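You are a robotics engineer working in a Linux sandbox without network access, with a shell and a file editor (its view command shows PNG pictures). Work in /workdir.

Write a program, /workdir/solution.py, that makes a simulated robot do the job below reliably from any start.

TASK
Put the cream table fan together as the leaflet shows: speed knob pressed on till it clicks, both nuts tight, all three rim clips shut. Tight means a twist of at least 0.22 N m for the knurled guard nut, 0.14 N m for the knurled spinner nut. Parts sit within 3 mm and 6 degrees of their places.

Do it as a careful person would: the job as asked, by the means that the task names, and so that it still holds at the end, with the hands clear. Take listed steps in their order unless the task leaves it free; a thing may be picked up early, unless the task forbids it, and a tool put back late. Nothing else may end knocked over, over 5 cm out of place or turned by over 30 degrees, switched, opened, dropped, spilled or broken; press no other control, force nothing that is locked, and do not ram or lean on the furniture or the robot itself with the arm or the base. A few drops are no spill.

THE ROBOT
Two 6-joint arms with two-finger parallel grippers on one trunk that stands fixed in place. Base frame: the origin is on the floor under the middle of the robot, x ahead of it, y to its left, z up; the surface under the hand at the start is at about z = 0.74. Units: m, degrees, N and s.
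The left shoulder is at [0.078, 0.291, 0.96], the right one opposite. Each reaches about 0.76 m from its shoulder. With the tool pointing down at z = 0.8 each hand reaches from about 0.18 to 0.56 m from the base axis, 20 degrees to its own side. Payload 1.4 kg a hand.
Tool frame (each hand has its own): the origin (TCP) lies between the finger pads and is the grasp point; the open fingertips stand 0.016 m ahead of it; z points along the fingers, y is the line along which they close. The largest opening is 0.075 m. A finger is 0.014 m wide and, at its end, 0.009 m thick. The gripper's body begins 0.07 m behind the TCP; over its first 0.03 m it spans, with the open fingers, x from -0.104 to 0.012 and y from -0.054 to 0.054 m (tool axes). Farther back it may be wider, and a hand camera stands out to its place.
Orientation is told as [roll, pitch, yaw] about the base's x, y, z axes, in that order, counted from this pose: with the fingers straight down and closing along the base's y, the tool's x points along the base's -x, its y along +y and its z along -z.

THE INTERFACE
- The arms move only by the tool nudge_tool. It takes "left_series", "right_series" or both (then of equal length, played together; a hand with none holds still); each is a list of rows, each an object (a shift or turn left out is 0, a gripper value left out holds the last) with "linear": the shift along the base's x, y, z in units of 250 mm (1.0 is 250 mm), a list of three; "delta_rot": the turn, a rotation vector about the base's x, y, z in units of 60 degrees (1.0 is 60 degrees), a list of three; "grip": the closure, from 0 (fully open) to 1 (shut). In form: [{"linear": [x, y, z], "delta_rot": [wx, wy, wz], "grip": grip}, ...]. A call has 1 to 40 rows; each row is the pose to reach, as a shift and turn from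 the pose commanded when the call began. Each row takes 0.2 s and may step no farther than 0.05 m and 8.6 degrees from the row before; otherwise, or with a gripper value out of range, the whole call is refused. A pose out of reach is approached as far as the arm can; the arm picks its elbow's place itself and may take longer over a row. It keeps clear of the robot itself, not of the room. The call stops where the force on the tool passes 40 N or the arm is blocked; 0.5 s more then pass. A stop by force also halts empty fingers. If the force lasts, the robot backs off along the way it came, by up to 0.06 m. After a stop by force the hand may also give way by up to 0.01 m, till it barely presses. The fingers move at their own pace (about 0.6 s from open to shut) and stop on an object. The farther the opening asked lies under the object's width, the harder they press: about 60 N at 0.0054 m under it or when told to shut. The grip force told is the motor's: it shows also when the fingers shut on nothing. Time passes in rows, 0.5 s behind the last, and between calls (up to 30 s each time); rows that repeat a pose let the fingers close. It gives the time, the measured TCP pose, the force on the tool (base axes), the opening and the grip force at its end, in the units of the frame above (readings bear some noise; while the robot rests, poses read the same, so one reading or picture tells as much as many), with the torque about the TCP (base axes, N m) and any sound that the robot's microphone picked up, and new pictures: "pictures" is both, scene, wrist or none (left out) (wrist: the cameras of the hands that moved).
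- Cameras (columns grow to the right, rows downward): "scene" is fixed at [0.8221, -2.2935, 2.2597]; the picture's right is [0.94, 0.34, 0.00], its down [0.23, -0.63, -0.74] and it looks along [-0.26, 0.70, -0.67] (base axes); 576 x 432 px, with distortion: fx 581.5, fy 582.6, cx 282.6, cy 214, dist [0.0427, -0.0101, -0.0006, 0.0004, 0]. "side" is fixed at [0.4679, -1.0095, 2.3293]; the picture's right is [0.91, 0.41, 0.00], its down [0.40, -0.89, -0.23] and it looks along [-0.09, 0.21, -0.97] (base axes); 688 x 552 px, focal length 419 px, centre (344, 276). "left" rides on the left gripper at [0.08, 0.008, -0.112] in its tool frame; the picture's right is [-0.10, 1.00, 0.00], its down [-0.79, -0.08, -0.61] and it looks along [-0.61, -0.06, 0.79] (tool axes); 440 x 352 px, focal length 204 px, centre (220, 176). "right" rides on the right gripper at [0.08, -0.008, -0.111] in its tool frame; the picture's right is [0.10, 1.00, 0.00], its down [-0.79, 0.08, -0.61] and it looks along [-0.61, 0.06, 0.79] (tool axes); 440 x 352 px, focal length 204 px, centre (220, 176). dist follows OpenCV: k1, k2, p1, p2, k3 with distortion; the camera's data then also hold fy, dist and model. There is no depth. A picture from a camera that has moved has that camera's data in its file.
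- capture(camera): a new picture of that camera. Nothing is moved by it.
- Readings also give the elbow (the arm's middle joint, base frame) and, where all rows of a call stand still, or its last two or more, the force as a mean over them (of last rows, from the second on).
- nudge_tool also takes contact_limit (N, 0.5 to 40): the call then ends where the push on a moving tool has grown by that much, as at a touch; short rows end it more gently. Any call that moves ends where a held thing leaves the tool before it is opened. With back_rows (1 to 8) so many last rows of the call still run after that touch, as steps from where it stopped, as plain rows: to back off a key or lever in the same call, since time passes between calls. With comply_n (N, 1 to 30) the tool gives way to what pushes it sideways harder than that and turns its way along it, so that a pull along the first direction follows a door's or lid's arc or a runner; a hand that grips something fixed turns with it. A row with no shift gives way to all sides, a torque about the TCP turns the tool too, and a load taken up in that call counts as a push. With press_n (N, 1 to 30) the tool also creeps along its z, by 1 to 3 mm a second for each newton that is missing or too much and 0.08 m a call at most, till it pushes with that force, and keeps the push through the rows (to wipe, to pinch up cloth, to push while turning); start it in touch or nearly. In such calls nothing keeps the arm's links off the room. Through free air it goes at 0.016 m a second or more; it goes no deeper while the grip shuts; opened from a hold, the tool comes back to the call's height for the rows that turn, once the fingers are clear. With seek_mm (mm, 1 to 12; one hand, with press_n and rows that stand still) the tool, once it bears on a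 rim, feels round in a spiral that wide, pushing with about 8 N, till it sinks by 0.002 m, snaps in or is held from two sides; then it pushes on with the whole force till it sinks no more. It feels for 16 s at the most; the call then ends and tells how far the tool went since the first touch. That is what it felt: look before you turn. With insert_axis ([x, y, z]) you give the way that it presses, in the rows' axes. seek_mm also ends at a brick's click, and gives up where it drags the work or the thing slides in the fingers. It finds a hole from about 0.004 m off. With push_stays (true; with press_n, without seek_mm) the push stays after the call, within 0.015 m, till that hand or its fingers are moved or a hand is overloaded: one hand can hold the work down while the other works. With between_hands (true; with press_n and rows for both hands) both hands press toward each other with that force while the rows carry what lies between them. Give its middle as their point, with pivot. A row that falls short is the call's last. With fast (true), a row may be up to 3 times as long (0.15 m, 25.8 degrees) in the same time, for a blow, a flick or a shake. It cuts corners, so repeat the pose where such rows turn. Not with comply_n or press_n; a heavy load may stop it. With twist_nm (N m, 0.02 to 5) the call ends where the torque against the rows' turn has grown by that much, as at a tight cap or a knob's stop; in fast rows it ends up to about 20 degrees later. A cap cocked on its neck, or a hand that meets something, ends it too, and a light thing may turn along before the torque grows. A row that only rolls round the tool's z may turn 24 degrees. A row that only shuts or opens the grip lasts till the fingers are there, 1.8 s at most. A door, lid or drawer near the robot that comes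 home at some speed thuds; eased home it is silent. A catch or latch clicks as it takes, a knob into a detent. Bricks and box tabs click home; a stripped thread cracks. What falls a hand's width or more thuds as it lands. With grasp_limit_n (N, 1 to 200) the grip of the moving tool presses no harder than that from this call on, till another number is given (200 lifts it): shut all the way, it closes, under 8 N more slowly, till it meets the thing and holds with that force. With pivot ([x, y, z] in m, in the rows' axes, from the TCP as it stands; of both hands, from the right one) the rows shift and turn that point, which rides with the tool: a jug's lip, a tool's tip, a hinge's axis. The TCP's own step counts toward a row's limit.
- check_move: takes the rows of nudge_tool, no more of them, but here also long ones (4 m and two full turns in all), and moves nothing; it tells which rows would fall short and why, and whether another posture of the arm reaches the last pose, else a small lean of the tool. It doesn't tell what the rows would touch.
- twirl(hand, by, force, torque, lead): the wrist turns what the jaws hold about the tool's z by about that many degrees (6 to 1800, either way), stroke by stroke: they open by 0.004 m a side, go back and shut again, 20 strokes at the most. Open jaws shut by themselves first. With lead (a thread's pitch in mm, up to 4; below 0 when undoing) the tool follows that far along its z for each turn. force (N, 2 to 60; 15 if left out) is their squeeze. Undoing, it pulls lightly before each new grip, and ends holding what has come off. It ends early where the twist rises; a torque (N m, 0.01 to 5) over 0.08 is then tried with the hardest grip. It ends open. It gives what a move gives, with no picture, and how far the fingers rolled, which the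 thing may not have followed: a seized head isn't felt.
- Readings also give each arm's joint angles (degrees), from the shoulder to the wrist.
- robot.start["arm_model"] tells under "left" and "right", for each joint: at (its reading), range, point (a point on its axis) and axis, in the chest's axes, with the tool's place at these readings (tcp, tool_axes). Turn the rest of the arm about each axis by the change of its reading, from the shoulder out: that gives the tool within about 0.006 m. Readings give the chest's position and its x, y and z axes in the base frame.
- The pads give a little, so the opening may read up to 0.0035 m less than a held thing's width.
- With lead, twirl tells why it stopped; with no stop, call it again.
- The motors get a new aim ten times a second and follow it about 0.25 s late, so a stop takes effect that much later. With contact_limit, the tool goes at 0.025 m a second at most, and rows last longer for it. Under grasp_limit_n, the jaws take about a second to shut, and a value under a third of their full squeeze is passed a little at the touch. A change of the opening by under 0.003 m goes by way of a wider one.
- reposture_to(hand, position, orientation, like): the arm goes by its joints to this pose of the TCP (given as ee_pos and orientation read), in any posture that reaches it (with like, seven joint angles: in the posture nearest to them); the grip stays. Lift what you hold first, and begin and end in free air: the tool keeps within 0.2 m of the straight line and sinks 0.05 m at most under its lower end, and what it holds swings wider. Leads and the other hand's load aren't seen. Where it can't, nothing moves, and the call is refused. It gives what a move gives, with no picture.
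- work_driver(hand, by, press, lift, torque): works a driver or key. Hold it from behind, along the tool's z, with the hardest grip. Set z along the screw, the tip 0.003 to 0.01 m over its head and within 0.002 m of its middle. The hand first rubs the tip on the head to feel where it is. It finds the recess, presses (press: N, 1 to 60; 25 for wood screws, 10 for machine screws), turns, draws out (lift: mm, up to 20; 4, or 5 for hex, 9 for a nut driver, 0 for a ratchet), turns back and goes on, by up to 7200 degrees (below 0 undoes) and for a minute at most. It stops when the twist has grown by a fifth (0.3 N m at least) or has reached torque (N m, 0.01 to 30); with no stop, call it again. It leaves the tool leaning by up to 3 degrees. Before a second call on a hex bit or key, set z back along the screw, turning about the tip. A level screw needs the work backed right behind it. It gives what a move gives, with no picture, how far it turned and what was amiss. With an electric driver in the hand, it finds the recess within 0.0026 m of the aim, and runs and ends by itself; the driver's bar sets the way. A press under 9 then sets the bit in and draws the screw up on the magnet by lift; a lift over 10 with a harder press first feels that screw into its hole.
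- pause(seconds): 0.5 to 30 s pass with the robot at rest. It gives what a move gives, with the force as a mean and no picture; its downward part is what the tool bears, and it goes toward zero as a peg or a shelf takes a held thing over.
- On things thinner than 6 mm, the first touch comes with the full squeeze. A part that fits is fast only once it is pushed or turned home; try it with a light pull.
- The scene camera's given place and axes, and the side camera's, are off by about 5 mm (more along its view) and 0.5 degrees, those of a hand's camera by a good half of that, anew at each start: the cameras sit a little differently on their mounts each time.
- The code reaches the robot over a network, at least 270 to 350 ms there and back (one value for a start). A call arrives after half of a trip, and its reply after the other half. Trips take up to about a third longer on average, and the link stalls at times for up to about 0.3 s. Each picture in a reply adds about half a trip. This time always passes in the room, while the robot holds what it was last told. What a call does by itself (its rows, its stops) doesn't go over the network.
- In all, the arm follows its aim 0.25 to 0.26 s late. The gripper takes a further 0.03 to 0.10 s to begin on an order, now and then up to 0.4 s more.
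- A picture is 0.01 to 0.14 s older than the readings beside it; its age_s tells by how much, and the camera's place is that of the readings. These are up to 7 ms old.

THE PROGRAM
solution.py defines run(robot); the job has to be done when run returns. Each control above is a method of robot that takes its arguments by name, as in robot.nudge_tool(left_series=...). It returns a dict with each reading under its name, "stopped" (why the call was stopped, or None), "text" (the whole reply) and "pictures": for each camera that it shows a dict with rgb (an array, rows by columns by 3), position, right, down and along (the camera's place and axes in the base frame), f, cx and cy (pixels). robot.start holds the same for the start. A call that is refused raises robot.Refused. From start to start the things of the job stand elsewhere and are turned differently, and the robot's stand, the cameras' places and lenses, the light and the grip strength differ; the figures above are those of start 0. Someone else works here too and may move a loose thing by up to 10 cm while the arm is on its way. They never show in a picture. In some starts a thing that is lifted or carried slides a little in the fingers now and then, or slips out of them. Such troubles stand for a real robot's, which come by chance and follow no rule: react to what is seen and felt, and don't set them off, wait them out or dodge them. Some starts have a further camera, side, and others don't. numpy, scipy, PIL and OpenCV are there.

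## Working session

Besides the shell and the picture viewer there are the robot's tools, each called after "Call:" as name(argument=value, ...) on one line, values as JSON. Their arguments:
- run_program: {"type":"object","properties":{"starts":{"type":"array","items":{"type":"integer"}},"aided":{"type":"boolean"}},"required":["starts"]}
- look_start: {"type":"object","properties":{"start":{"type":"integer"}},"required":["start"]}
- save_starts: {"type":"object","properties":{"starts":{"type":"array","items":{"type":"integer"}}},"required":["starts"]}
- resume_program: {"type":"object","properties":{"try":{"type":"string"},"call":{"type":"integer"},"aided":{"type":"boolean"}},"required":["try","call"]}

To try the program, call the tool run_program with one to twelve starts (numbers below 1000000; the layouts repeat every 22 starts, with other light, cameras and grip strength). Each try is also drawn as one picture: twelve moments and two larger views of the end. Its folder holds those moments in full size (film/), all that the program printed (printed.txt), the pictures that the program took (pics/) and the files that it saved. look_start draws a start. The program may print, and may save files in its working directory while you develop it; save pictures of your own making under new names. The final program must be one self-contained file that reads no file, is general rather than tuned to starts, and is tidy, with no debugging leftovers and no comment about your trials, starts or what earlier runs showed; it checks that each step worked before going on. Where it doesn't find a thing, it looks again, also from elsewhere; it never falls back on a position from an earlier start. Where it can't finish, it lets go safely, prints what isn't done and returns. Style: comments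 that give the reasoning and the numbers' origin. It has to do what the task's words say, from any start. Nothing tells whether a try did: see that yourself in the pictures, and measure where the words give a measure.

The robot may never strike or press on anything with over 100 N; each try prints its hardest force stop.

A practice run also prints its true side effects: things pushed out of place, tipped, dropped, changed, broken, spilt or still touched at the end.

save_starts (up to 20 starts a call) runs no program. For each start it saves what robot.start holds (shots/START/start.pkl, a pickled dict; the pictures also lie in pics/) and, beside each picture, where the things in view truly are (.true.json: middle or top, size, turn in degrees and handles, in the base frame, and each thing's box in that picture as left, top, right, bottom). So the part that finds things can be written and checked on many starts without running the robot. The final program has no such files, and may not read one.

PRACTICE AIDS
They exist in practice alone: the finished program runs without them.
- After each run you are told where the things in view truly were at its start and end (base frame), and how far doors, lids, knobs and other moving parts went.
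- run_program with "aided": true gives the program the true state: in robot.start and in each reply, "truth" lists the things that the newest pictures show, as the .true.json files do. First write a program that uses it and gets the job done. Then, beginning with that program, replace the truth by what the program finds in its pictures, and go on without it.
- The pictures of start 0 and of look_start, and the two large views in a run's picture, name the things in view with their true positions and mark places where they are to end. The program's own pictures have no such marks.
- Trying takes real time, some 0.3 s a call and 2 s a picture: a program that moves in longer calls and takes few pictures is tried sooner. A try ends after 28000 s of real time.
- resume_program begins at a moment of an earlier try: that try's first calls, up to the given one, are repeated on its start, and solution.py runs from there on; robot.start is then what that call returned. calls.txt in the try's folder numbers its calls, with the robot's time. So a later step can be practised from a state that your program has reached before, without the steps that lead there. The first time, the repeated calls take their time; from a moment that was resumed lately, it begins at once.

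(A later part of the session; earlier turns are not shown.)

Call:
run_program(starts=[114,120,121,123,124,125,126,127,128,129,130,131], aided=true)

```text
start 114: the program ran to its end; ended at 1971 s after 741 calls; force stops 0; side effects: none; picture: runs/032_start114/film.png
truly, at the start (base frame, m): cream table fan middle [0.444, -0.09, 0.841], turned -54.0 degrees; rear guard middle [0.583, -0.212, 0.757], turned -45.0 degrees; blue propeller middle [0.685, -0.045, 0.753], turned 7.0 degrees; front guard middle [0.267, 0.091, 0.768], turned -52.0 degrees; speed knob middle [0.373, 0.001, 0.749], turned -25.0 degrees; knurled guard nut middle [0.573, 0.13, 0.747], turned 111.0 degrees; knurled spinner nut middle [0.343, 0.239, 0.749], turned -63.0 degrees; back rim clip middle [0.349, 0.154, 0.748], turned to 110.0 degrees (shut 0.0, open 110.0); right rim clip middle [0.281, -0.011, 0.748], turned to 110.0 degrees (shut 0.0, open 110.0); red plug middle [0.288, 0.285, 0.746], turned -45.0 degrees; red test lead middle [0.181, 0.207, 0.742]; red plug middle [0.26, 0.314, 0.746], turned -45.0 degrees; yellow plug middle [0.232, 0.342, 0.746], turned -45.0 degrees; yellow test lead middle [0.124, 0.263, 0.742]; yellow plug middle [0.203, 0.37, 0.746], turned -45.0 degrees; red plug middle [0.175, 0.398, 0.746], turned -45.0 degrees
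truly, at the end (base frame, m): cream table fan middle [0.444, -0.09, 0.841], turned -54.0 degrees; rear guard middle [0.468, -0.072, 0.907], turned -53.0 degrees; blue propeller middle [0.469, -0.077, 0.922], turned -37.0 degrees; front guard middle [0.469, -0.072, 0.949], turned -173.0 degrees; speed knob middle [0.389, -0.13, 0.773], turned 31.0 degrees; knurled guard nut middle [0.468, -0.072, 0.899], turned 77.0 degrees; knurled spinner nut middle [0.468, -0.072, 0.945], turned -59.0 degrees; yellow plug middle [0.232, 0.342, 0.746], turned -45.0 degrees; red plug middle [0.26, 0.314, 0.746], turned -45.0 degrees; yellow plug middle [0.203, 0.37, 0.746], turned -45.0 degrees; back rim clip middle [0.481, -0.166, 0.919], turned to 0.3 degrees (shut 0.0, open 110.0); red plug middle [0.288, 0.285, 0.746], turned -45.0 degrees; red plug middle [0.175, 0.398, 0.746], turned -45.0 degrees; red plug middle [0.147, 0.427, 0.746], turned -45.0 degrees; yellow test lead middle [0.124, 0.263, 0.742]; red test lead middle [0.181, 0.207, 0.742]
truly, parts that move: back rim clip turns from 0 (shut) to 110 (open) degrees: 110 at the start, 0.3 to 110 on the way, 0.3 at the end; right rim clip turns from 0 (shut) to 110 (open) degrees: 110 at the start, -0 to 110 on the way, 0 at the end; left rim clip turns from 0 (shut) to 110 (open) degrees: 110 at the start, -0 to 110 on the way, 0 at the end
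The fan is put together.
calls 741 clock 1970.5 real 1983 cpu 94

start 120: the program ran to its end; ended at 1992 s after 756 calls; force stops 0; side effects: none; picture: runs/032_start120/film.png
truly, at the start (base frame, m): cream table fan middle [0.504, -0.042, 0.841], turned 140.0 degrees; rear guard middle [0.64, -0.206, 0.757], turned 116.0 degrees; blue propeller middle [0.726, 0.003, 0.753], turned -46.0 degrees; front guard middle [0.317, 0.109, 0.768], turned -40.0 degrees; speed knob middle [0.399, 0.263, 0.749], turned 145.0 degrees; knurled guard nut middle [0.592, 0.076, 0.747], turned -34.0 degrees; knurled spinner nut middle [0.482, 0.169, 0.749], turned 146.0 degrees; left rim clip middle [0.215, 0.128, 0.748], turned to 110.0 degrees (shut 0.0, open 110.0); back rim clip middle [0.384, 0.188, 0.748], turned to 110.0 degrees (shut 0.0, open 110.0); red test lead middle [0.217, 0.242, 0.742]; red plug middle [0.324, 0.321, 0.746], turned -45.0 degrees; right rim clip middle [0.352, 0.012, 0.748], turned to 110.0 degrees (shut 0.0, open 110.0); red plug middle [0.295, 0.349, 0.746], turned -45.0 degrees; yellow test lead middle [0.16, 0.299, 0.742]; yellow plug middle [0.267, 0.377, 0.746], turned -45.0 degrees; yellow plug middle [0.239, 0.405, 0.746], turned -45.0 degrees
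truly, at the end (base frame, m): cream table fan middle [0.504, -0.042, 0.841], turned 140.0 degrees; rear guard middle [0.485, -0.065, 0.907], turned 141.0 degrees; blue propeller middle [0.486, -0.07, 0.922], turned -44.0 degrees; front guard middle [0.484, -0.065, 0.949], turned -99.0 degrees; speed knob middle [0.548, 0.01, 0.773], turned 25.0 degrees; knurled guard nut middle [0.485, -0.065, 0.899], turned 7.0 degrees; knurled spinner nut middle [0.485, -0.065, 0.945], turned -166.0 degrees; red plug middle [0.295, 0.349, 0.746], turned -45.0 degrees; right rim clip middle [0.425, -0.139, 0.919], turned to 0.5 degrees (shut 0.0, open 110.0); red plug middle [0.324, 0.321, 0.746], turned -45.0 degrees; red plug middle [0.182, 0.462, 0.746], turned -45.0 degrees; yellow test lead middle [0.16, 0.299, 0.742]; red test lead middle [0.217, 0.242, 0.742]; back rim clip middle [0.577, -0.08, 0.919], turned to 0.3 degrees (shut 0.0, open 110.0)
truly, parts that move: left rim clip turns from 0 (shut) to 110 (open) degrees: 110 at the start, -0 to 110 on the way, 0.2 at the end; back rim clip turns from 0 (shut) to 110 (open) degrees: 110 at the start, -0 to 110 on the way, 0.3 at the end; right rim clip turns from 0 (shut) to 110 (open) degrees: 110 at the start, -0 to 110 on the way, 0.5 at the end
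The fan is put together.
calls 756 clock 1992.1 real 2069 cpu 99

start 121: the program ran to its end; ended at 1650 s after 634 calls; force stops 0; side effects: none; picture: runs/032_start121/film.png
truly, at the start (base frame, m): cream table fan middle [0.444, -0.081, 0.841], turned -41.0 degrees; rear guard middle [0.566, -0.218, 0.757], turned -51.0 degrees; blue propeller middle [0.691, -0.051, 0.753], turned 5.0 degrees; front guard middle [0.296, 0.089, 0.768], turned -33.0 degrees; speed knob middle [0.354, 0.268, 0.749], turned -145.0 degrees; knurled guard nut middle [0.547, 0.166, 0.747], turned 8.0 degrees; knurled spinner nut middle [0.508, 0.114, 0.749], turned -47.0 degrees; back rim clip middle [0.352, 0.176, 0.748], turned to 110.0 degrees (shut 0.0, open 110.0); right rim clip middle [0.343, -0.003, 0.748], turned to 110.0 degrees (shut 0.0, open 110.0); red test lead middle [0.181, 0.207, 0.742]; red plug middle [0.288, 0.285, 0.746], turned -45.0 degrees; red plug middle [0.26, 0.314, 0.746], turned -45.0 degrees; yellow plug middle [0.232, 0.342, 0.746], turned -45.0 degrees; yellow plug middle [0.203, 0.37, 0.746], turned -45.0 degrees
truly, at the end (base frame, m): cream table fan middle [0.444, -0.081, 0.841], turned -41.0 degrees; rear guard middle [0.463, -0.058, 0.907], turned -41.0 degrees; blue propeller middle [0.464, -0.063, 0.922], turned -46.0 degrees; front guard middle [0.463, -0.059, 0.949], turned -40.0 degrees; speed knob middle [0.4, -0.132, 0.773], turned -166.0 degrees; knurled guard nut middle [0.464, -0.058, 0.899], turned 27.0 degrees; knurled spinner nut middle [0.464, -0.058, 0.945], turned 47.0 degrees; yellow plug middle [0.232, 0.342, 0.746], turned -45.0 degrees; yellow plug middle [0.203, 0.37, 0.746],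 turned -45.0 degrees; red plug middle [0.26, 0.314, 0.746], turned -45.0 degrees; right rim clip middle [0.495, -0.148, 0.919], turned to 0.1 degrees (shut 0.0, open 110.0); yellow test lead middle [0.124, 0.263, 0.742]; red test lead middle [0.181, 0.207, 0.742]
truly, parts that move: back rim clip turns from 0 (shut) to 110 (open) degrees: 110 at the start, -0 to 110 on the way, 0 at the end; right rim clip turns from 0 (shut) to 110 (open) degrees: 110 at the start, 0.1 to 110 on the way, 0.1 at the end; left rim clip turns from 0 (shut) to 110 (open) degrees: 110 at the start, -0 to 110 on the way, 0 at the end
The fan is put together.
calls 634 clock 1649.8 real 1792 cpu 92

start 123: the program ran to its end; ended at 1741 s after 642 calls; force stops 0; side effects: none; picture: runs/032_start123/film.png
truly, at the start (base frame, m): cream table fan middle [0.513, -0.152, 0.841], turned -34.0 degrees; rear guard middle [0.648, -0.304, 0.757], turned -47.0 degrees; blue propeller middle [0.698, -0.062, 0.753], turned 138.0 degrees; front guard middle [0.41, 0.076, 0.768], turned -44.0 degrees; speed knob middle [0.496, 0.239, 0.749], turned -139.0 degrees; knurled guard nut middle [0.607, 0.013, 0.747], turned -55.0 degrees; knurled spinner nut middle [0.579, 0.125, 0.749], turned -149.0 degrees; black plug middle [0.189, 0.384, 0.746], turned -45.0 degrees; red plug middle [0.217, 0.356, 0.746], turned -45.0 degrees; black plug middle [0.161, 0.413, 0.746], turned -45.0 degrees; red plug middle [0.246, 0.328, 0.746], turned -45.0 degrees; yellow plug middle [0.274, 0.299, 0.746], turned -45.0 degrees; red plug middle [0.104, 0.469, 0.746], turned -45.0 degrees; right rim clip middle [0.438, -0.024, 0.748], turned to 110.0 degrees (shut 0.0, open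 110.0); yellow plug middle [0.302, 0.271, 0.746], turned -45.0 degrees; yellow plug middle [0.076, 0.497, 0.746], turned -45.0 degrees
truly, at the end (base frame, m): cream table fan middle [0.512, -0.151, 0.841], turned -35.0 degrees; rear guard middle [0.529, -0.127, 0.907], turned -35.0 degrees; blue propeller middle [0.526, -0.123, 0.922], turned 175.0 degrees; front guard middle [0.529, -0.127, 0.949], turned -33.0 degrees; speed knob middle [0.474, -0.207, 0.773], turned -123.0 degrees; knurled guard nut middle [0.53, -0.127, 0.899], turned 2.0 degrees; knurled spinner nut middle [0.53, -0.127, 0.945], turned -106.0 degrees; yellow plug middle [0.302, 0.271, 0.746], turned -45.0 degrees; left rim clip middle [0.434, -0.122, 0.919], turned to 0.0 degrees (shut 0.0, open 110.0); red plug middle [0.331, 0.243, 0.746], turned -45.0 degrees; red plug middle [0.359, 0.214, 0.746], turned -45.0 degrees; red plug middle [0.104, 0.469, 0.746], turned -45.0 degrees; red test lead middle [0.139, 0.249, 0.742]; yellow test lead middle [0.195, 0.193, 0.742]; yellow plug middle [0.076, 0.497, 0.746], turned -45.0 degrees; red test lead middle [0.252, 0.136, 0.742]
truly, parts that move: right rim clip turns from 0 (shut) to 110 (open) degrees: 110 at the start, 0.1 to 110 on the way, 0.1 at the end; left rim clip turns from 0 (shut) to 110 (open) degrees: 110 at the start, 0 to 110 on the way, 0 at the end; back rim clip turns from 0 (shut) to 110 (open) degrees: 110 at the start, -0 to 110 on the way, -0 at the end
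The fan is put together.
calls 642 clock 1741.0 real 1848 cpu 95

start 124: the program ran to its end; ended at 1574 s after 592 calls; force stops 0; side effects: none; picture: runs/032_start124/film.png
truly, at the start (base frame, m): cream table fan middle [0.421, -0.08, 0.841], turned -47.0 degrees; rear guard middle [0.554, -0.196, 0.757], turned -47.0 degrees; blue propeller middle [0.691, -0.051, 0.753], turned 5.0 degrees; front guard middle [0.294, 0.073, 0.768], turned -48.0 degrees; speed knob middle [0.533, 0.03, 0.749], turned 38.0 degrees; knurled guard nut middle [0.538, 0.122, 0.747], turned -60.0 degrees; knurled spinner nut middle [0.454, 0.156, 0.749], turned -84.0 degrees; back rim clip middle [0.371, 0.142, 0.748], turned to 110.0 degrees (shut 0.0, open 110.0); left rim clip middle [0.196, 0.105, 0.748], turned to 110.0 degrees (shut 0.0, open 110.0); right rim clip middle [0.316, -0.028, 0.748], turned to 110.0 degrees (shut 0.0, open 110.0); red test lead middle [0.181, 0.207, 0.742]; red plug middle [0.288, 0.285, 0.746], turned -45.0 degrees; red plug middle [0.26, 0.314, 0.746], turned -45.0 degrees; yellow test lead middle [0.124, 0.263, 0.742]
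truly, at the end (base frame, m): cream table fan middle [0.421, -0.079, 0.841], turned -48.0 degrees; rear guard middle [0.443, -0.059, 0.907], turned -46.0 degrees; blue propeller middle [0.439, -0.057, 0.922], turned -165.0 degrees; front guard middle [0.443, -0.059, 0.949], turned -46.0 degrees; speed knob middle [0.371, -0.125, 0.773], turned 150.0 degrees; knurled guard nut middle [0.444, -0.059, 0.899], turned -8.0 degrees; knurled spinner nut middle [0.444, -0.059, 0.945], turned -16.0 degrees; right rim clip middle [0.466, -0.15, 0.919], turned to 0.0 degrees (shut 0.0, open 110.0); yellow test lead middle [0.124, 0.263, 0.742]; red test lead middle [0.181, 0.207, 0.742]; left rim clip middle [0.353, -0.032, 0.919], turned to 0.0 degrees (shut 0.0, open 110.0)
truly, parts that move: back rim clip turns from 0 (shut) to 110 (open) degrees: 110 at the start, -0 to 110 on the way, -0 at the end; left rim clip turns from 0 (shut) to 110 (open) degrees: 110 at the start, -0 to 110 on the way, 0 at the end; right rim clip turns from 0 (shut) to 110 (open) degrees: 110 at the start, -0 to 110 on the way, 0 at the end
The fan is put together.
calls 592 clock 1574.0 real 1797 cpu 85

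start 125: the program ran to its end; ended at 1859 s after 686 calls; force stops 0; side effects: none; picture: runs/032_start125/film.png
truly, at the start (base frame, m): cream table fan middle [0.453, -0.055, 0.841], turned -40.0 degrees; rear guard middle [0.553, -0.207, 0.757], turned -44.0 degrees; blue propeller middle [0.691, -0.051, 0.753], turned 5.0 degrees; front guard middle [0.287, 0.096, 0.768], turned -57.0 degrees; speed knob middle [0.516, 0.126, 0.749], turned 110.0 degrees; knurled guard nut middle [0.485, 0.306, 0.747], turned -97.0 degrees; knurled spinner nut middle [0.475, 0.206, 0.749], turned 122.0 degrees; red plug middle [0.175, 0.398, 0.746], turned -45.0 degrees; yellow plug middle [0.203, 0.37, 0.746], turned -45.0 degrees; red plug middle [0.147, 0.427, 0.746], turned -45.0 degrees; yellow plug middle [0.232, 0.342, 0.746], turned -45.0 degrees; red plug middle [0.26, 0.314, 0.746], turned -45.0 degrees; red plug middle [0.288, 0.285, 0.746], turned -45.0 degrees; yellow test lead middle [0.124, 0.263, 0.742]; red test lead middle [0.181, 0.207, 0.742]; left rim clip middle [0.195, 0.144, 0.748], turned to 110.0 degrees (shut 0.0, open 110.0)
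truly, at the end (base frame, m): cream table fan middle [0.453, -0.055, 0.841], turned -40.0 degrees; rear guard middle [0.473, -0.032, 0.907], turned -39.0 degrees; blue propeller middle [0.471, -0.027, 0.922], turned 155.0 degrees; front guard middle [0.473, -0.032, 0.949], turned -41.0 degrees; speed knob middle [0.409, -0.106, 0.773], turned 119.0 degrees; knurled guard nut middle [0.473, -0.032, 0.899], turned -154.0 degrees; knurled spinner nut middle [0.473, -0.032, 0.945], turned 110.0 degrees; red plug middle [0.26, 0.314, 0.746], turned -45.0 degrees; red plug middle [0.288, 0.285, 0.746], turned -45.0 degrees; red test lead middle [0.181, 0.207, 0.742]; right rim clip middle [0.505, -0.121, 0.919], turned to 0.2 degrees (shut 0.0, open 110.0); left rim clip middle [0.381, -0.015, 0.919], turned to 0.0 degrees (shut 0.0, open 110.0); back rim clip middle [0.535, 0.04, 0.919], turned to -0.0 degrees (shut 0.0, open 110.0)
truly, parts that move: left rim clip turns from 0 (shut) to 110 (open) degrees: 110 at the start, -0 to 110 on the way, 0 at the end; back rim clip turns from 0 (shut) to 110 (open) degrees: 110 at the start, -0 to 110 on the way, -0 at the end; right rim clip turns from 0 (shut) to 110 (open) degrees: 110 at the start, 0.2 to 110 on the way, 0.2 at the end
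fit_rear_guard: the rear guard is not where it was
The fan is put together.
calls 686 clock 1858.7 real 2068 cpu 92

start 126: the program ran to its end; ended at 1743 s after 646 calls; force stops 0; side effects: none; picture: runs/032_start126/film.png
truly, at the start (base frame, m): cream table fan middle [0.441, -0.065, 0.841], turned -43.0 degrees; rear guard middle [0.583, -0.234, 0.757], turned -41.0 degrees; blue propeller middle [0.691, -0.051, 0.753], turned 5.0 degrees; front guard middle [0.327, 0.102, 0.768], turned -45.0 degrees; speed knob middle [0.501, 0.115, 0.749], turned -78.0 degrees; knurled guard nut middle [0.517, 0.192, 0.747], turned 154.0 degrees; knurled spinner nut middle [0.549, 0.044, 0.749], turned -79.0 degrees; left rim clip middle [0.227, 0.129, 0.748], turned to 110.0 degrees (shut 0.0, open 110.0); back rim clip middle [0.4, 0.175, 0.748], turned to 110.0 degrees (shut 0.0, open 110.0); red plug middle [0.288, 0.285, 0.746], turned -45.0 degrees; right rim clip middle [0.354, 0.002, 0.748], turned to 110.0 degrees (shut 0.0, open 110.0); red test lead middle [0.181, 0.207, 0.742]; red plug middle [0.26, 0.314, 0.746], turned -45.0 degrees; yellow plug middle [0.232, 0.342, 0.746], turned -45.0 degrees; yellow plug middle [0.203, 0.37, 0.746], turned -45.0 degrees
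truly, at the end (base frame, m): cream table fan middle [0.44, -0.065, 0.841], turned -44.0 degrees; rear guard middle [0.461, -0.043, 0.907], turned -42.0 degrees; blue propeller middle [0.464, -0.048, 0.922], turned -22.0 degrees; front guard middle [0.461, -0.044, 0.949], turned -43.0 degrees; speed knob middle [0.393, -0.114, 0.773], turned -60.0 degrees; knurled guard nut middle [0.461, -0.043, 0.899], turned 102.0 degrees; knurled spinner nut middle [0.461, -0.043, 0.945], turned 126.0 degrees; yellow plug middle [0.232, 0.342, 0.746], turned -45.0 degrees; red plug middle [0.26, 0.314, 0.746], turned -45.0 degrees; yellow plug middle [0.203, 0.37, 0.746], turned -45.0 degrees; red plug middle [0.288, 0.285, 0.746], turned -45.0 degrees; right rim clip middle [0.489, -0.134, 0.919], turned to 0.2 degrees (shut 0.0, open 110.0); red test lead middle [0.181, 0.207, 0.742]; yellow test lead middle [0.124, 0.263, 0.742]; left rim clip middle [0.37, -0.022, 0.919], turned to 0.0 degrees (shut 0.0, open 110.0); red plug middle [0.062, 0.512, 0.746], turned -45.0 degrees
truly, parts that move: left rim clip turns from 0 (shut) to 110 (open) degrees: 110 at the start, -0 to 110 on the way, 0 at the end; back rim clip turns from 0 (shut) to 110 (open) degrees: 110 at the start, -0 to 110 on the way, -0 at the end; right rim clip turns from 0 (shut) to 110 (open) degrees: 110 at the start, 0.2 to 110 on the way, 0.2 at the end
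The fan is put together.
calls 646 clock 1743.0 real 1893 cpu 90

start 127: the program ran to its end; ended at 1697 s after 648 calls; force stops 0; side effects: none; picture: runs/032_start127/film.png
truly, at the start (base frame, m): cream table fan middle [0.523, -0.164, 0.841], turned -47.0 degrees; rear guard middle [0.674, -0.29, 0.757], turned -44.0 degrees; blue propeller middle [0.673, -0.026, 0.753], turned -47.0 degrees; front guard middle [0.403, 0.017, 0.768], turned -36.0 degrees; speed knob middle [0.431, 0.192, 0.749], turned -147.0 degrees; knurled guard nut middle [0.51, 0.181, 0.747], turned 150.0 degrees; knurled spinner nut middle [0.593, 0.075, 0.749], turned 173.0 degrees; black plug middle [0.189, 0.384, 0.746], turned -45.0 degrees; red plug middle [0.217, 0.356, 0.746], turned -45.0 degrees; black plug middle [0.161, 0.413, 0.746], turned -45.0 degrees; red plug middle [0.246, 0.328, 0.746], turned -45.0 degrees; red plug middle [0.133, 0.441, 0.746], turned -45.0 degrees; yellow plug middle [0.274, 0.299, 0.746], turned -45.0 degrees; red plug middle [0.104, 0.469, 0.746], turned -45.0 degrees; right rim clip middle [0.445, -0.077, 0.748], turned to 110.0 degrees (shut 0.0, open 110.0); yellow plug middle [0.302, 0.271, 0.746], turned -45.0 degrees
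truly, at the end (base frame, m): cream table fan middle [0.523, -0.164, 0.841], turned -47.0 degrees; rear guard middle [0.545, -0.143, 0.907], turned -46.0 degrees; blue propeller middle [0.542, -0.146, 0.922], turned -100.0 degrees; front guard middle [0.546, -0.142, 0.949], turned -48.0 degrees; speed knob middle [0.474, -0.21, 0.773], turned -153.0 degrees; knurled guard nut middle [0.545, -0.143, 0.899], turned -107.0 degrees; knurled spinner nut middle [0.545, -0.143, 0.945], turned -139.0 degrees; right rim clip middle [0.564, -0.235, 0.919], turned to 0.2 degrees (shut 0.0, open 110.0); left rim clip middle [0.456, -0.113, 0.919], turned to 0.0 degrees (shut 0.0, open 110.0); red plug middle [0.133, 0.441, 0.746], turned -45.0 degrees; red plug middle [0.359, 0.214, 0.746], turned -45.0 degrees; red plug middle [0.104, 0.469, 0.746], turned -45.0 degrees; red test lead middle [0.139, 0.249, 0.742]; yellow test lead middle [0.195, 0.193, 0.742]; yellow plug middle [0.076, 0.497, 0.746], turned -45.0 degrees; red test lead middle [0.252, 0.136, 0.742]
truly, parts that move: right rim clip turns from 0 (shut) to 110 (open) degrees: 110 at the start, 0.2 to 110 on the way, 0.2 at the end; left rim clip turns from 0 (shut) to 110 (open) degrees: 110 at the start, -0 to 110 on the way, 0 at the end; back rim clip turns from 0 (shut) to 110 (open) degrees: 110 at the start, 0.3 to 110 on the way, 0.3 at the end
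The fan is put together.
calls 648 clock 1696.6 real 1800 cpu 83

start 128: the program ran to its end; ended at 829 s after 328 calls; force stops 0; side effects: none; picture: runs/032_start128/film.png
truly, at the start (base frame, m): cream table fan middle [0.514, -0.169, 0.841], turned -41.0 degrees; rear guard middle [0.653, -0.283, 0.757], turned -45.0 degrees; blue propeller middle [0.762, -0.122, 0.753], turned 5.0 degrees; front guard middle [0.379, -0.024, 0.768], turned -39.0 degrees; speed knob middle [0.612, 0.017, 0.749], turned 176.0 degrees; knurled guard nut middle [0.534, 0.145, 0.747], turned 175.0 degrees; knurled spinner nut middle [0.532, 0.036, 0.749], turned 40.0 degrees; red plug middle [0.217, 0.356, 0.746], turned -45.0 degrees; black plug middle [0.189, 0.384, 0.746], turned -45.0 degrees; red plug middle [0.246, 0.328, 0.746], turned -45.0 degrees; yellow plug middle [0.274, 0.299, 0.746], turned -45.0 degrees; yellow plug middle [0.302, 0.271, 0.746], turned -45.0 degrees; red plug middle [0.104, 0.469, 0.746], turned -45.0 degrees; red plug middle [0.331, 0.243, 0.746], turned -45.0 degrees; yellow plug middle [0.076, 0.497, 0.746], turned -45.0 degrees; red plug middle [0.359, 0.214, 0.746], turned -45.0 degrees
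truly, at the end (base frame, m): cream table fan middle [0.514, -0.167, 0.841], turned -41.0 degrees; rear guard middle [0.533, -0.145, 0.907], turned -41.0 degrees; blue propeller middle [0.762, -0.122, 0.753], turned 5.0 degrees; front guard middle [0.379, -0.024, 0.768], turned -39.0 degrees; speed knob middle [0.469, -0.218, 0.773], turned 165.0 degrees; knurled guard nut middle [0.534, -0.145, 0.899], turned -85.0 degrees; knurled spinner nut middle [0.532, 0.036, 0.749], turned 40.0 degrees; red plug middle [0.331, 0.243, 0.746], turned -45.0 degrees; red plug middle [0.359, 0.214, 0.746], turned -45.0 degrees; red plug middle [0.104, 0.469, 0.746], turned -45.0 degrees; red test lead middle [0.139, 0.249, 0.742]; yellow test lead middle [0.195, 0.193, 0.742]; yellow plug middle [0.076, 0.497, 0.746], turned -45.0 degrees; red test lead middle [0.252, 0.136, 0.742]; yellow plug middle [0.048, 0.526, 0.746], turned -45.0 degrees; right rim clip middle [0.416, -0.12, 0.748], turned to 110.0 degrees (shut 0.0, open 110.0)
truly, parts that move: left rim clip turns from 0 (shut) to 110 (open) degrees: 110 at the start, 110 to 110 on the way, 110 at the end; back rim clip turns from 0 (shut) to 110 (open) degrees: 110 at the start, 110 to 110 on the way, 110 at the end; right rim clip turns from 0 (shut) to 110 (open) degrees: 110 at the start, 110 to 110 on the way, 110 at the end
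fit_propeller: no hand can carry the propeller to the fan
fit_propeller: no hand can carry the propeller to the fan
fit_propeller: no hand can carry the propeller to the fan
fit_propeller: no hand can carry the propeller to the fan
fit_propeller: no hand can carry the propeller to the fan
Giving up: no hand can carry the propeller to the fan. Not done: the propeller, the spinner nut, the front guard, the rim clips.
calls 328 clock 826.3 real 1040 cpu 50

start 129: the program ran to its end; ended at 1752 s after 674 calls; force stops 0; side effects: none; picture: runs/032_start129/film.png
truly, at the start (base frame, m): cream table fan middle [0.442, -0.075, 0.841], turned -53.0 degrees; rear guard middle [0.57, -0.223, 0.757], turned -45.0 degrees; blue propeller middle [0.641, 0.001, 0.753], turned 44.0 degrees; front guard middle [0.288, 0.078, 0.768], turned -49.0 degrees; speed knob middle [0.477, 0.2, 0.749], turned 117.0 degrees; knurled guard nut middle [0.515, 0.156, 0.747], turned 38.0 degrees; knurled spinner nut middle [0.414, 0.173, 0.749], turned -78.0 degrees; red plug middle [0.175, 0.398, 0.746], turned -45.0 degrees; red plug middle [0.147, 0.427, 0.746], turned -45.0 degrees; yellow plug middle [0.203, 0.37, 0.746], turned -45.0 degrees; black plug middle [0.119, 0.455, 0.746], turned -45.0 degrees; yellow plug middle [0.232, 0.342, 0.746], turned -45.0 degrees; black plug middle [0.09, 0.483, 0.746], turned -45.0 degrees; red plug middle [0.26, 0.314, 0.746], turned -45.0 degrees; red plug middle [0.288, 0.285, 0.746], turned -45.0 degrees; yellow test lead middle [0.124, 0.263, 0.742]
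truly, at the end (base frame, m): cream table fan middle [0.442, -0.076, 0.841], turned -53.0 degrees; rear guard middle [0.466, -0.057, 0.907], turned -53.0 degrees; blue propeller middle [0.471, -0.06, 0.922], turned 14.0 degrees; front guard middle [0.466, -0.057, 0.949], turned -53.0 degrees; speed knob middle [0.388, -0.116, 0.773], turned 169.0 degrees; knurled guard nut middle [0.466, -0.058, 0.899], turned 58.0 degrees; knurled spinner nut middle [0.466, -0.058, 0.945], turned -39.0 degrees; red plug middle [0.26, 0.314, 0.746], turned -45.0 degrees; yellow plug middle [0.232, 0.342, 0.746], turned -45.0 degrees; red plug middle [0.288, 0.285, 0.746], turned -45.0 degrees; yellow plug middle [0.203, 0.37, 0.746], turned -45.0 degrees; red plug middle [0.175, 0.398, 0.746], turned -45.0 degrees; right rim clip middle [0.478, -0.15, 0.919], turned to -0.0 degrees (shut 0.0, open 110.0); black plug middle [0.119, 0.455, 0.746], turned -45.0 degrees; red test lead middle [0.181, 0.207, 0.742]; yellow test lead middle [0.124, 0.263, 0.742]
truly, parts that move: back rim clip turns from 0 (shut) to 110 (open) degrees: 110 at the start, -0 to 110 on the way, 0 at the end; left rim clip turns from 0 (shut) to 110 (open) degrees: 110 at the start, -0 to 110 on the way, 0 at the end; right rim clip turns from 0 (shut) to 110 (open) degrees: 110 at the start, -0 to 110 on the way, -0 at the end
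The fan is put together.
calls 674 clock 1751.5 real 1973 cpu 88

start 130: the program ran to its end; ended at 1904 s after 727 calls; force stops 0; side effects: none; picture: runs/032_start130/film.png
truly, at the start (base frame, m): cream table fan middle [0.484, -0.139, 0.841], turned -39.0 degrees; rear guard middle [0.61, -0.28, 0.757], turned -139.0 degrees; blue propeller middle [0.727, -0.087, 0.753], turned 5.0 degrees; front guard middle [0.376, 0.093, 0.768], turned -45.0 degrees; speed knob middle [0.492, 0.198, 0.749], turned -55.0 degrees; knurled guard nut middle [0.64, 0.049, 0.747], turned -178.0 degrees; knurled spinner nut middle [0.532, 0.018, 0.749], turned -76.0 degrees; red plug middle [0.182, 0.391, 0.746], turned -45.0 degrees; red plug middle [0.21, 0.363, 0.746], turned -45.0 degrees; yellow plug middle [0.239, 0.335, 0.746], turned -45.0 degrees; black plug middle [0.126, 0.448, 0.746], turned -45.0 degrees; yellow plug middle [0.267, 0.306, 0.746], turned -45.0 degrees; red plug middle [0.097, 0.476, 0.746], turned -45.0 degrees; red plug middle [0.295, 0.278, 0.746], turned -45.0 degrees; red plug middle [0.069, 0.504, 0.746], turned -45.0 degrees; red plug middle [0.324, 0.25, 0.746], turned -45.0 degrees
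truly, at the end (base frame, m): cream table fan middle [0.483, -0.137, 0.841], turned -40.0 degrees; rear guard middle [0.502, -0.114, 0.907], turned -39.0 degrees; blue propeller middle [0.498, -0.116, 0.922], turned -123.0 degrees; front guard middle [0.502, -0.115, 0.949], turned -41.0 degrees; speed knob middle [0.439, -0.19, 0.773], turned -7.0 degrees; knurled guard nut middle [0.502, -0.114, 0.899], turned -144.0 degrees; knurled spinner nut middle [0.502, -0.114, 0.945], turned 40.0 degrees; left rim clip middle [0.409, -0.098, 0.919], turned to 0.0 degrees (shut 0.0, open 110.0); black plug middle [0.126, 0.448, 0.746], turned -45.0 degrees; red plug middle [0.097, 0.476, 0.746], turned -45.0 degrees; yellow test lead middle [0.16, 0.228, 0.742]; red test lead middle [0.217, 0.171, 0.742]; red plug middle [0.069, 0.504, 0.746], turned -45.0 degrees; yellow plug middle [0.041, 0.533, 0.746], turned -45.0 degrees; red test lead middle [-0.009, 0.398, 0.742]; yellow plug middle [0.012, 0.561, 0.746], turned -45.0 degrees
truly, parts that move: left rim clip turns from 0 (shut) to 110 (open) degrees: 110 at the start, -0 to 110 on the way, 0 at the end; back rim clip turns from 0 (shut) to 110 (open) degrees: 110 at the start, -0 to 110 on the way, 0 at the end; right rim clip turns from 0 (shut) to 110 (open) degrees: 110 at the start, -0 to 110 on the way, 0 at the end
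fit_guard_nut: the guard nut is not where it was
fit_propeller: the right hand was stopped in row 4 (right hand): the held thing left the tool; the commanded pose is now the measured one
The fan is put together.
calls 727 clock 1903.8 real 1975 cpu 99

start 131: the program ran to its end; ended at 1066 s after 420 calls; force stops 0; side effects: none; picture: runs/032_start131/film.png
truly, at the start (base frame, m): cream table fan middle [0.506, -0.032, 0.841], turned 138.0 degrees; rear guard middle [0.583, -0.212, 0.757], turned -45.0 degrees; blue propeller middle [0.731, -0.108, 0.753], turned 43.0 degrees; front guard middle [0.304, 0.08, 0.768], turned -36.0 degrees; speed knob middle [0.423, 0.303, 0.749], turned 68.0 degrees; knurled guard nut middle [0.508, 0.162, 0.747], turned -115.0 degrees; knurled spinner nut middle [0.43, 0.214, 0.749], turned 138.0 degrees; back rim clip middle [0.365, 0.163, 0.748], turned to 110.0 degrees (shut 0.0, open 110.0); red plug middle [0.288, 0.285, 0.746], turned -45.0 degrees; red test lead middle [0.181, 0.207, 0.742]; left rim clip middle [0.201, 0.09, 0.748], turned to 110.0 degrees (shut 0.0, open 110.0); red plug middle [0.26, 0.314, 0.746], turned -45.0 degrees; yellow plug middle [0.232, 0.342, 0.746], turned -45.0 degrees; yellow test lead middle [0.124, 0.263, 0.742]; right rim clip middle [0.346, -0.015, 0.748], turned to 110.0 degrees (shut 0.0, open 110.0); yellow plug middle [0.203, 0.37, 0.746], turned -45.0 degrees
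truly, at the end (base frame, m): cream table fan middle [0.506, -0.033, 0.841], turned 138.0 degrees; rear guard middle [0.485, -0.055, 0.907], turned -41.0 degrees; blue propeller middle [0.73, -0.11, 0.753], turned 54.0 degrees; front guard middle [0.304, 0.08, 0.768], turned -36.0 degrees; speed knob middle [0.552, 0.018, 0.773], turned -104.0 degrees; knurled guard nut middle [0.485, -0.055, 0.899], turned -114.0 degrees; knurled spinner nut middle [0.43, 0.214, 0.749], turned 138.0 degrees; yellow plug middle [0.232, 0.342, 0.746], turned -45.0 degrees; red plug middle [0.26, 0.314, 0.746], turned -45.0 degrees; yellow plug middle [0.203, 0.37, 0.746], turned -45.0 degrees; red plug middle [0.288, 0.285, 0.746], turned -45.0 degrees; yellow test lead middle [0.124, 0.263, 0.742]; red test lead middle [0.181, 0.207, 0.742]; leaflet middle [0.703, 0.217, 0.872], turned -46.0 degrees; red test lead middle [-0.045, 0.433, 0.742]
truly, parts that move: back rim clip turns from 0 (shut) to 110 (open) degrees: 110 at the start, 110 to 110 on the way, 110 at the end; left rim clip turns from 0 (shut) to 110 (open) degrees: 110 at the start, 110 to 110 on the way, 110 at the end; right rim clip turns from 0 (shut) to 110 (open) degrees: 110 at the start, 110 to 110 on the way, 110 at the end
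fit_guard_nut: the guard nut is not where it was
fit_propeller: the propeller is not where it was
fit_propeller: the right hand was stopped in row 19 (right hand): the arm was blocked; the commanded pose is now the measured one
ended early: lost
calls 420 clock 1065.7 real 1223 cpu 69
```

```bash
cd /workdir; ls; wc -l src/*.py; ls | grep 032; cat dev/tr.sh
```

```text
dev
pics
runs
shots
solution.py
src
start0
   321 src/a_base.py
   193 src/b_calib.py
   176 src/c_move.py
   174 src/d_fit.py
    77 src/d_tint.py
    73 src/d_unknown.py
   168 src/e_shapes.py
   217 src/f_plan.py
   218 src/g_find.py
   340 src/h_carry.py
   538 src/i_build.py
  2495 total
#!/bin/bash
# tr.sh run from to [width]
awk -v a=$2 -v b=$3 '$1>=a && $1<=b' /workdir/runs/$1*/trace.txt | grep -v "  fit \| go(" | sed 's/  */ /g; s/\[ /[/g' | cut -c1-${4:-200}
```

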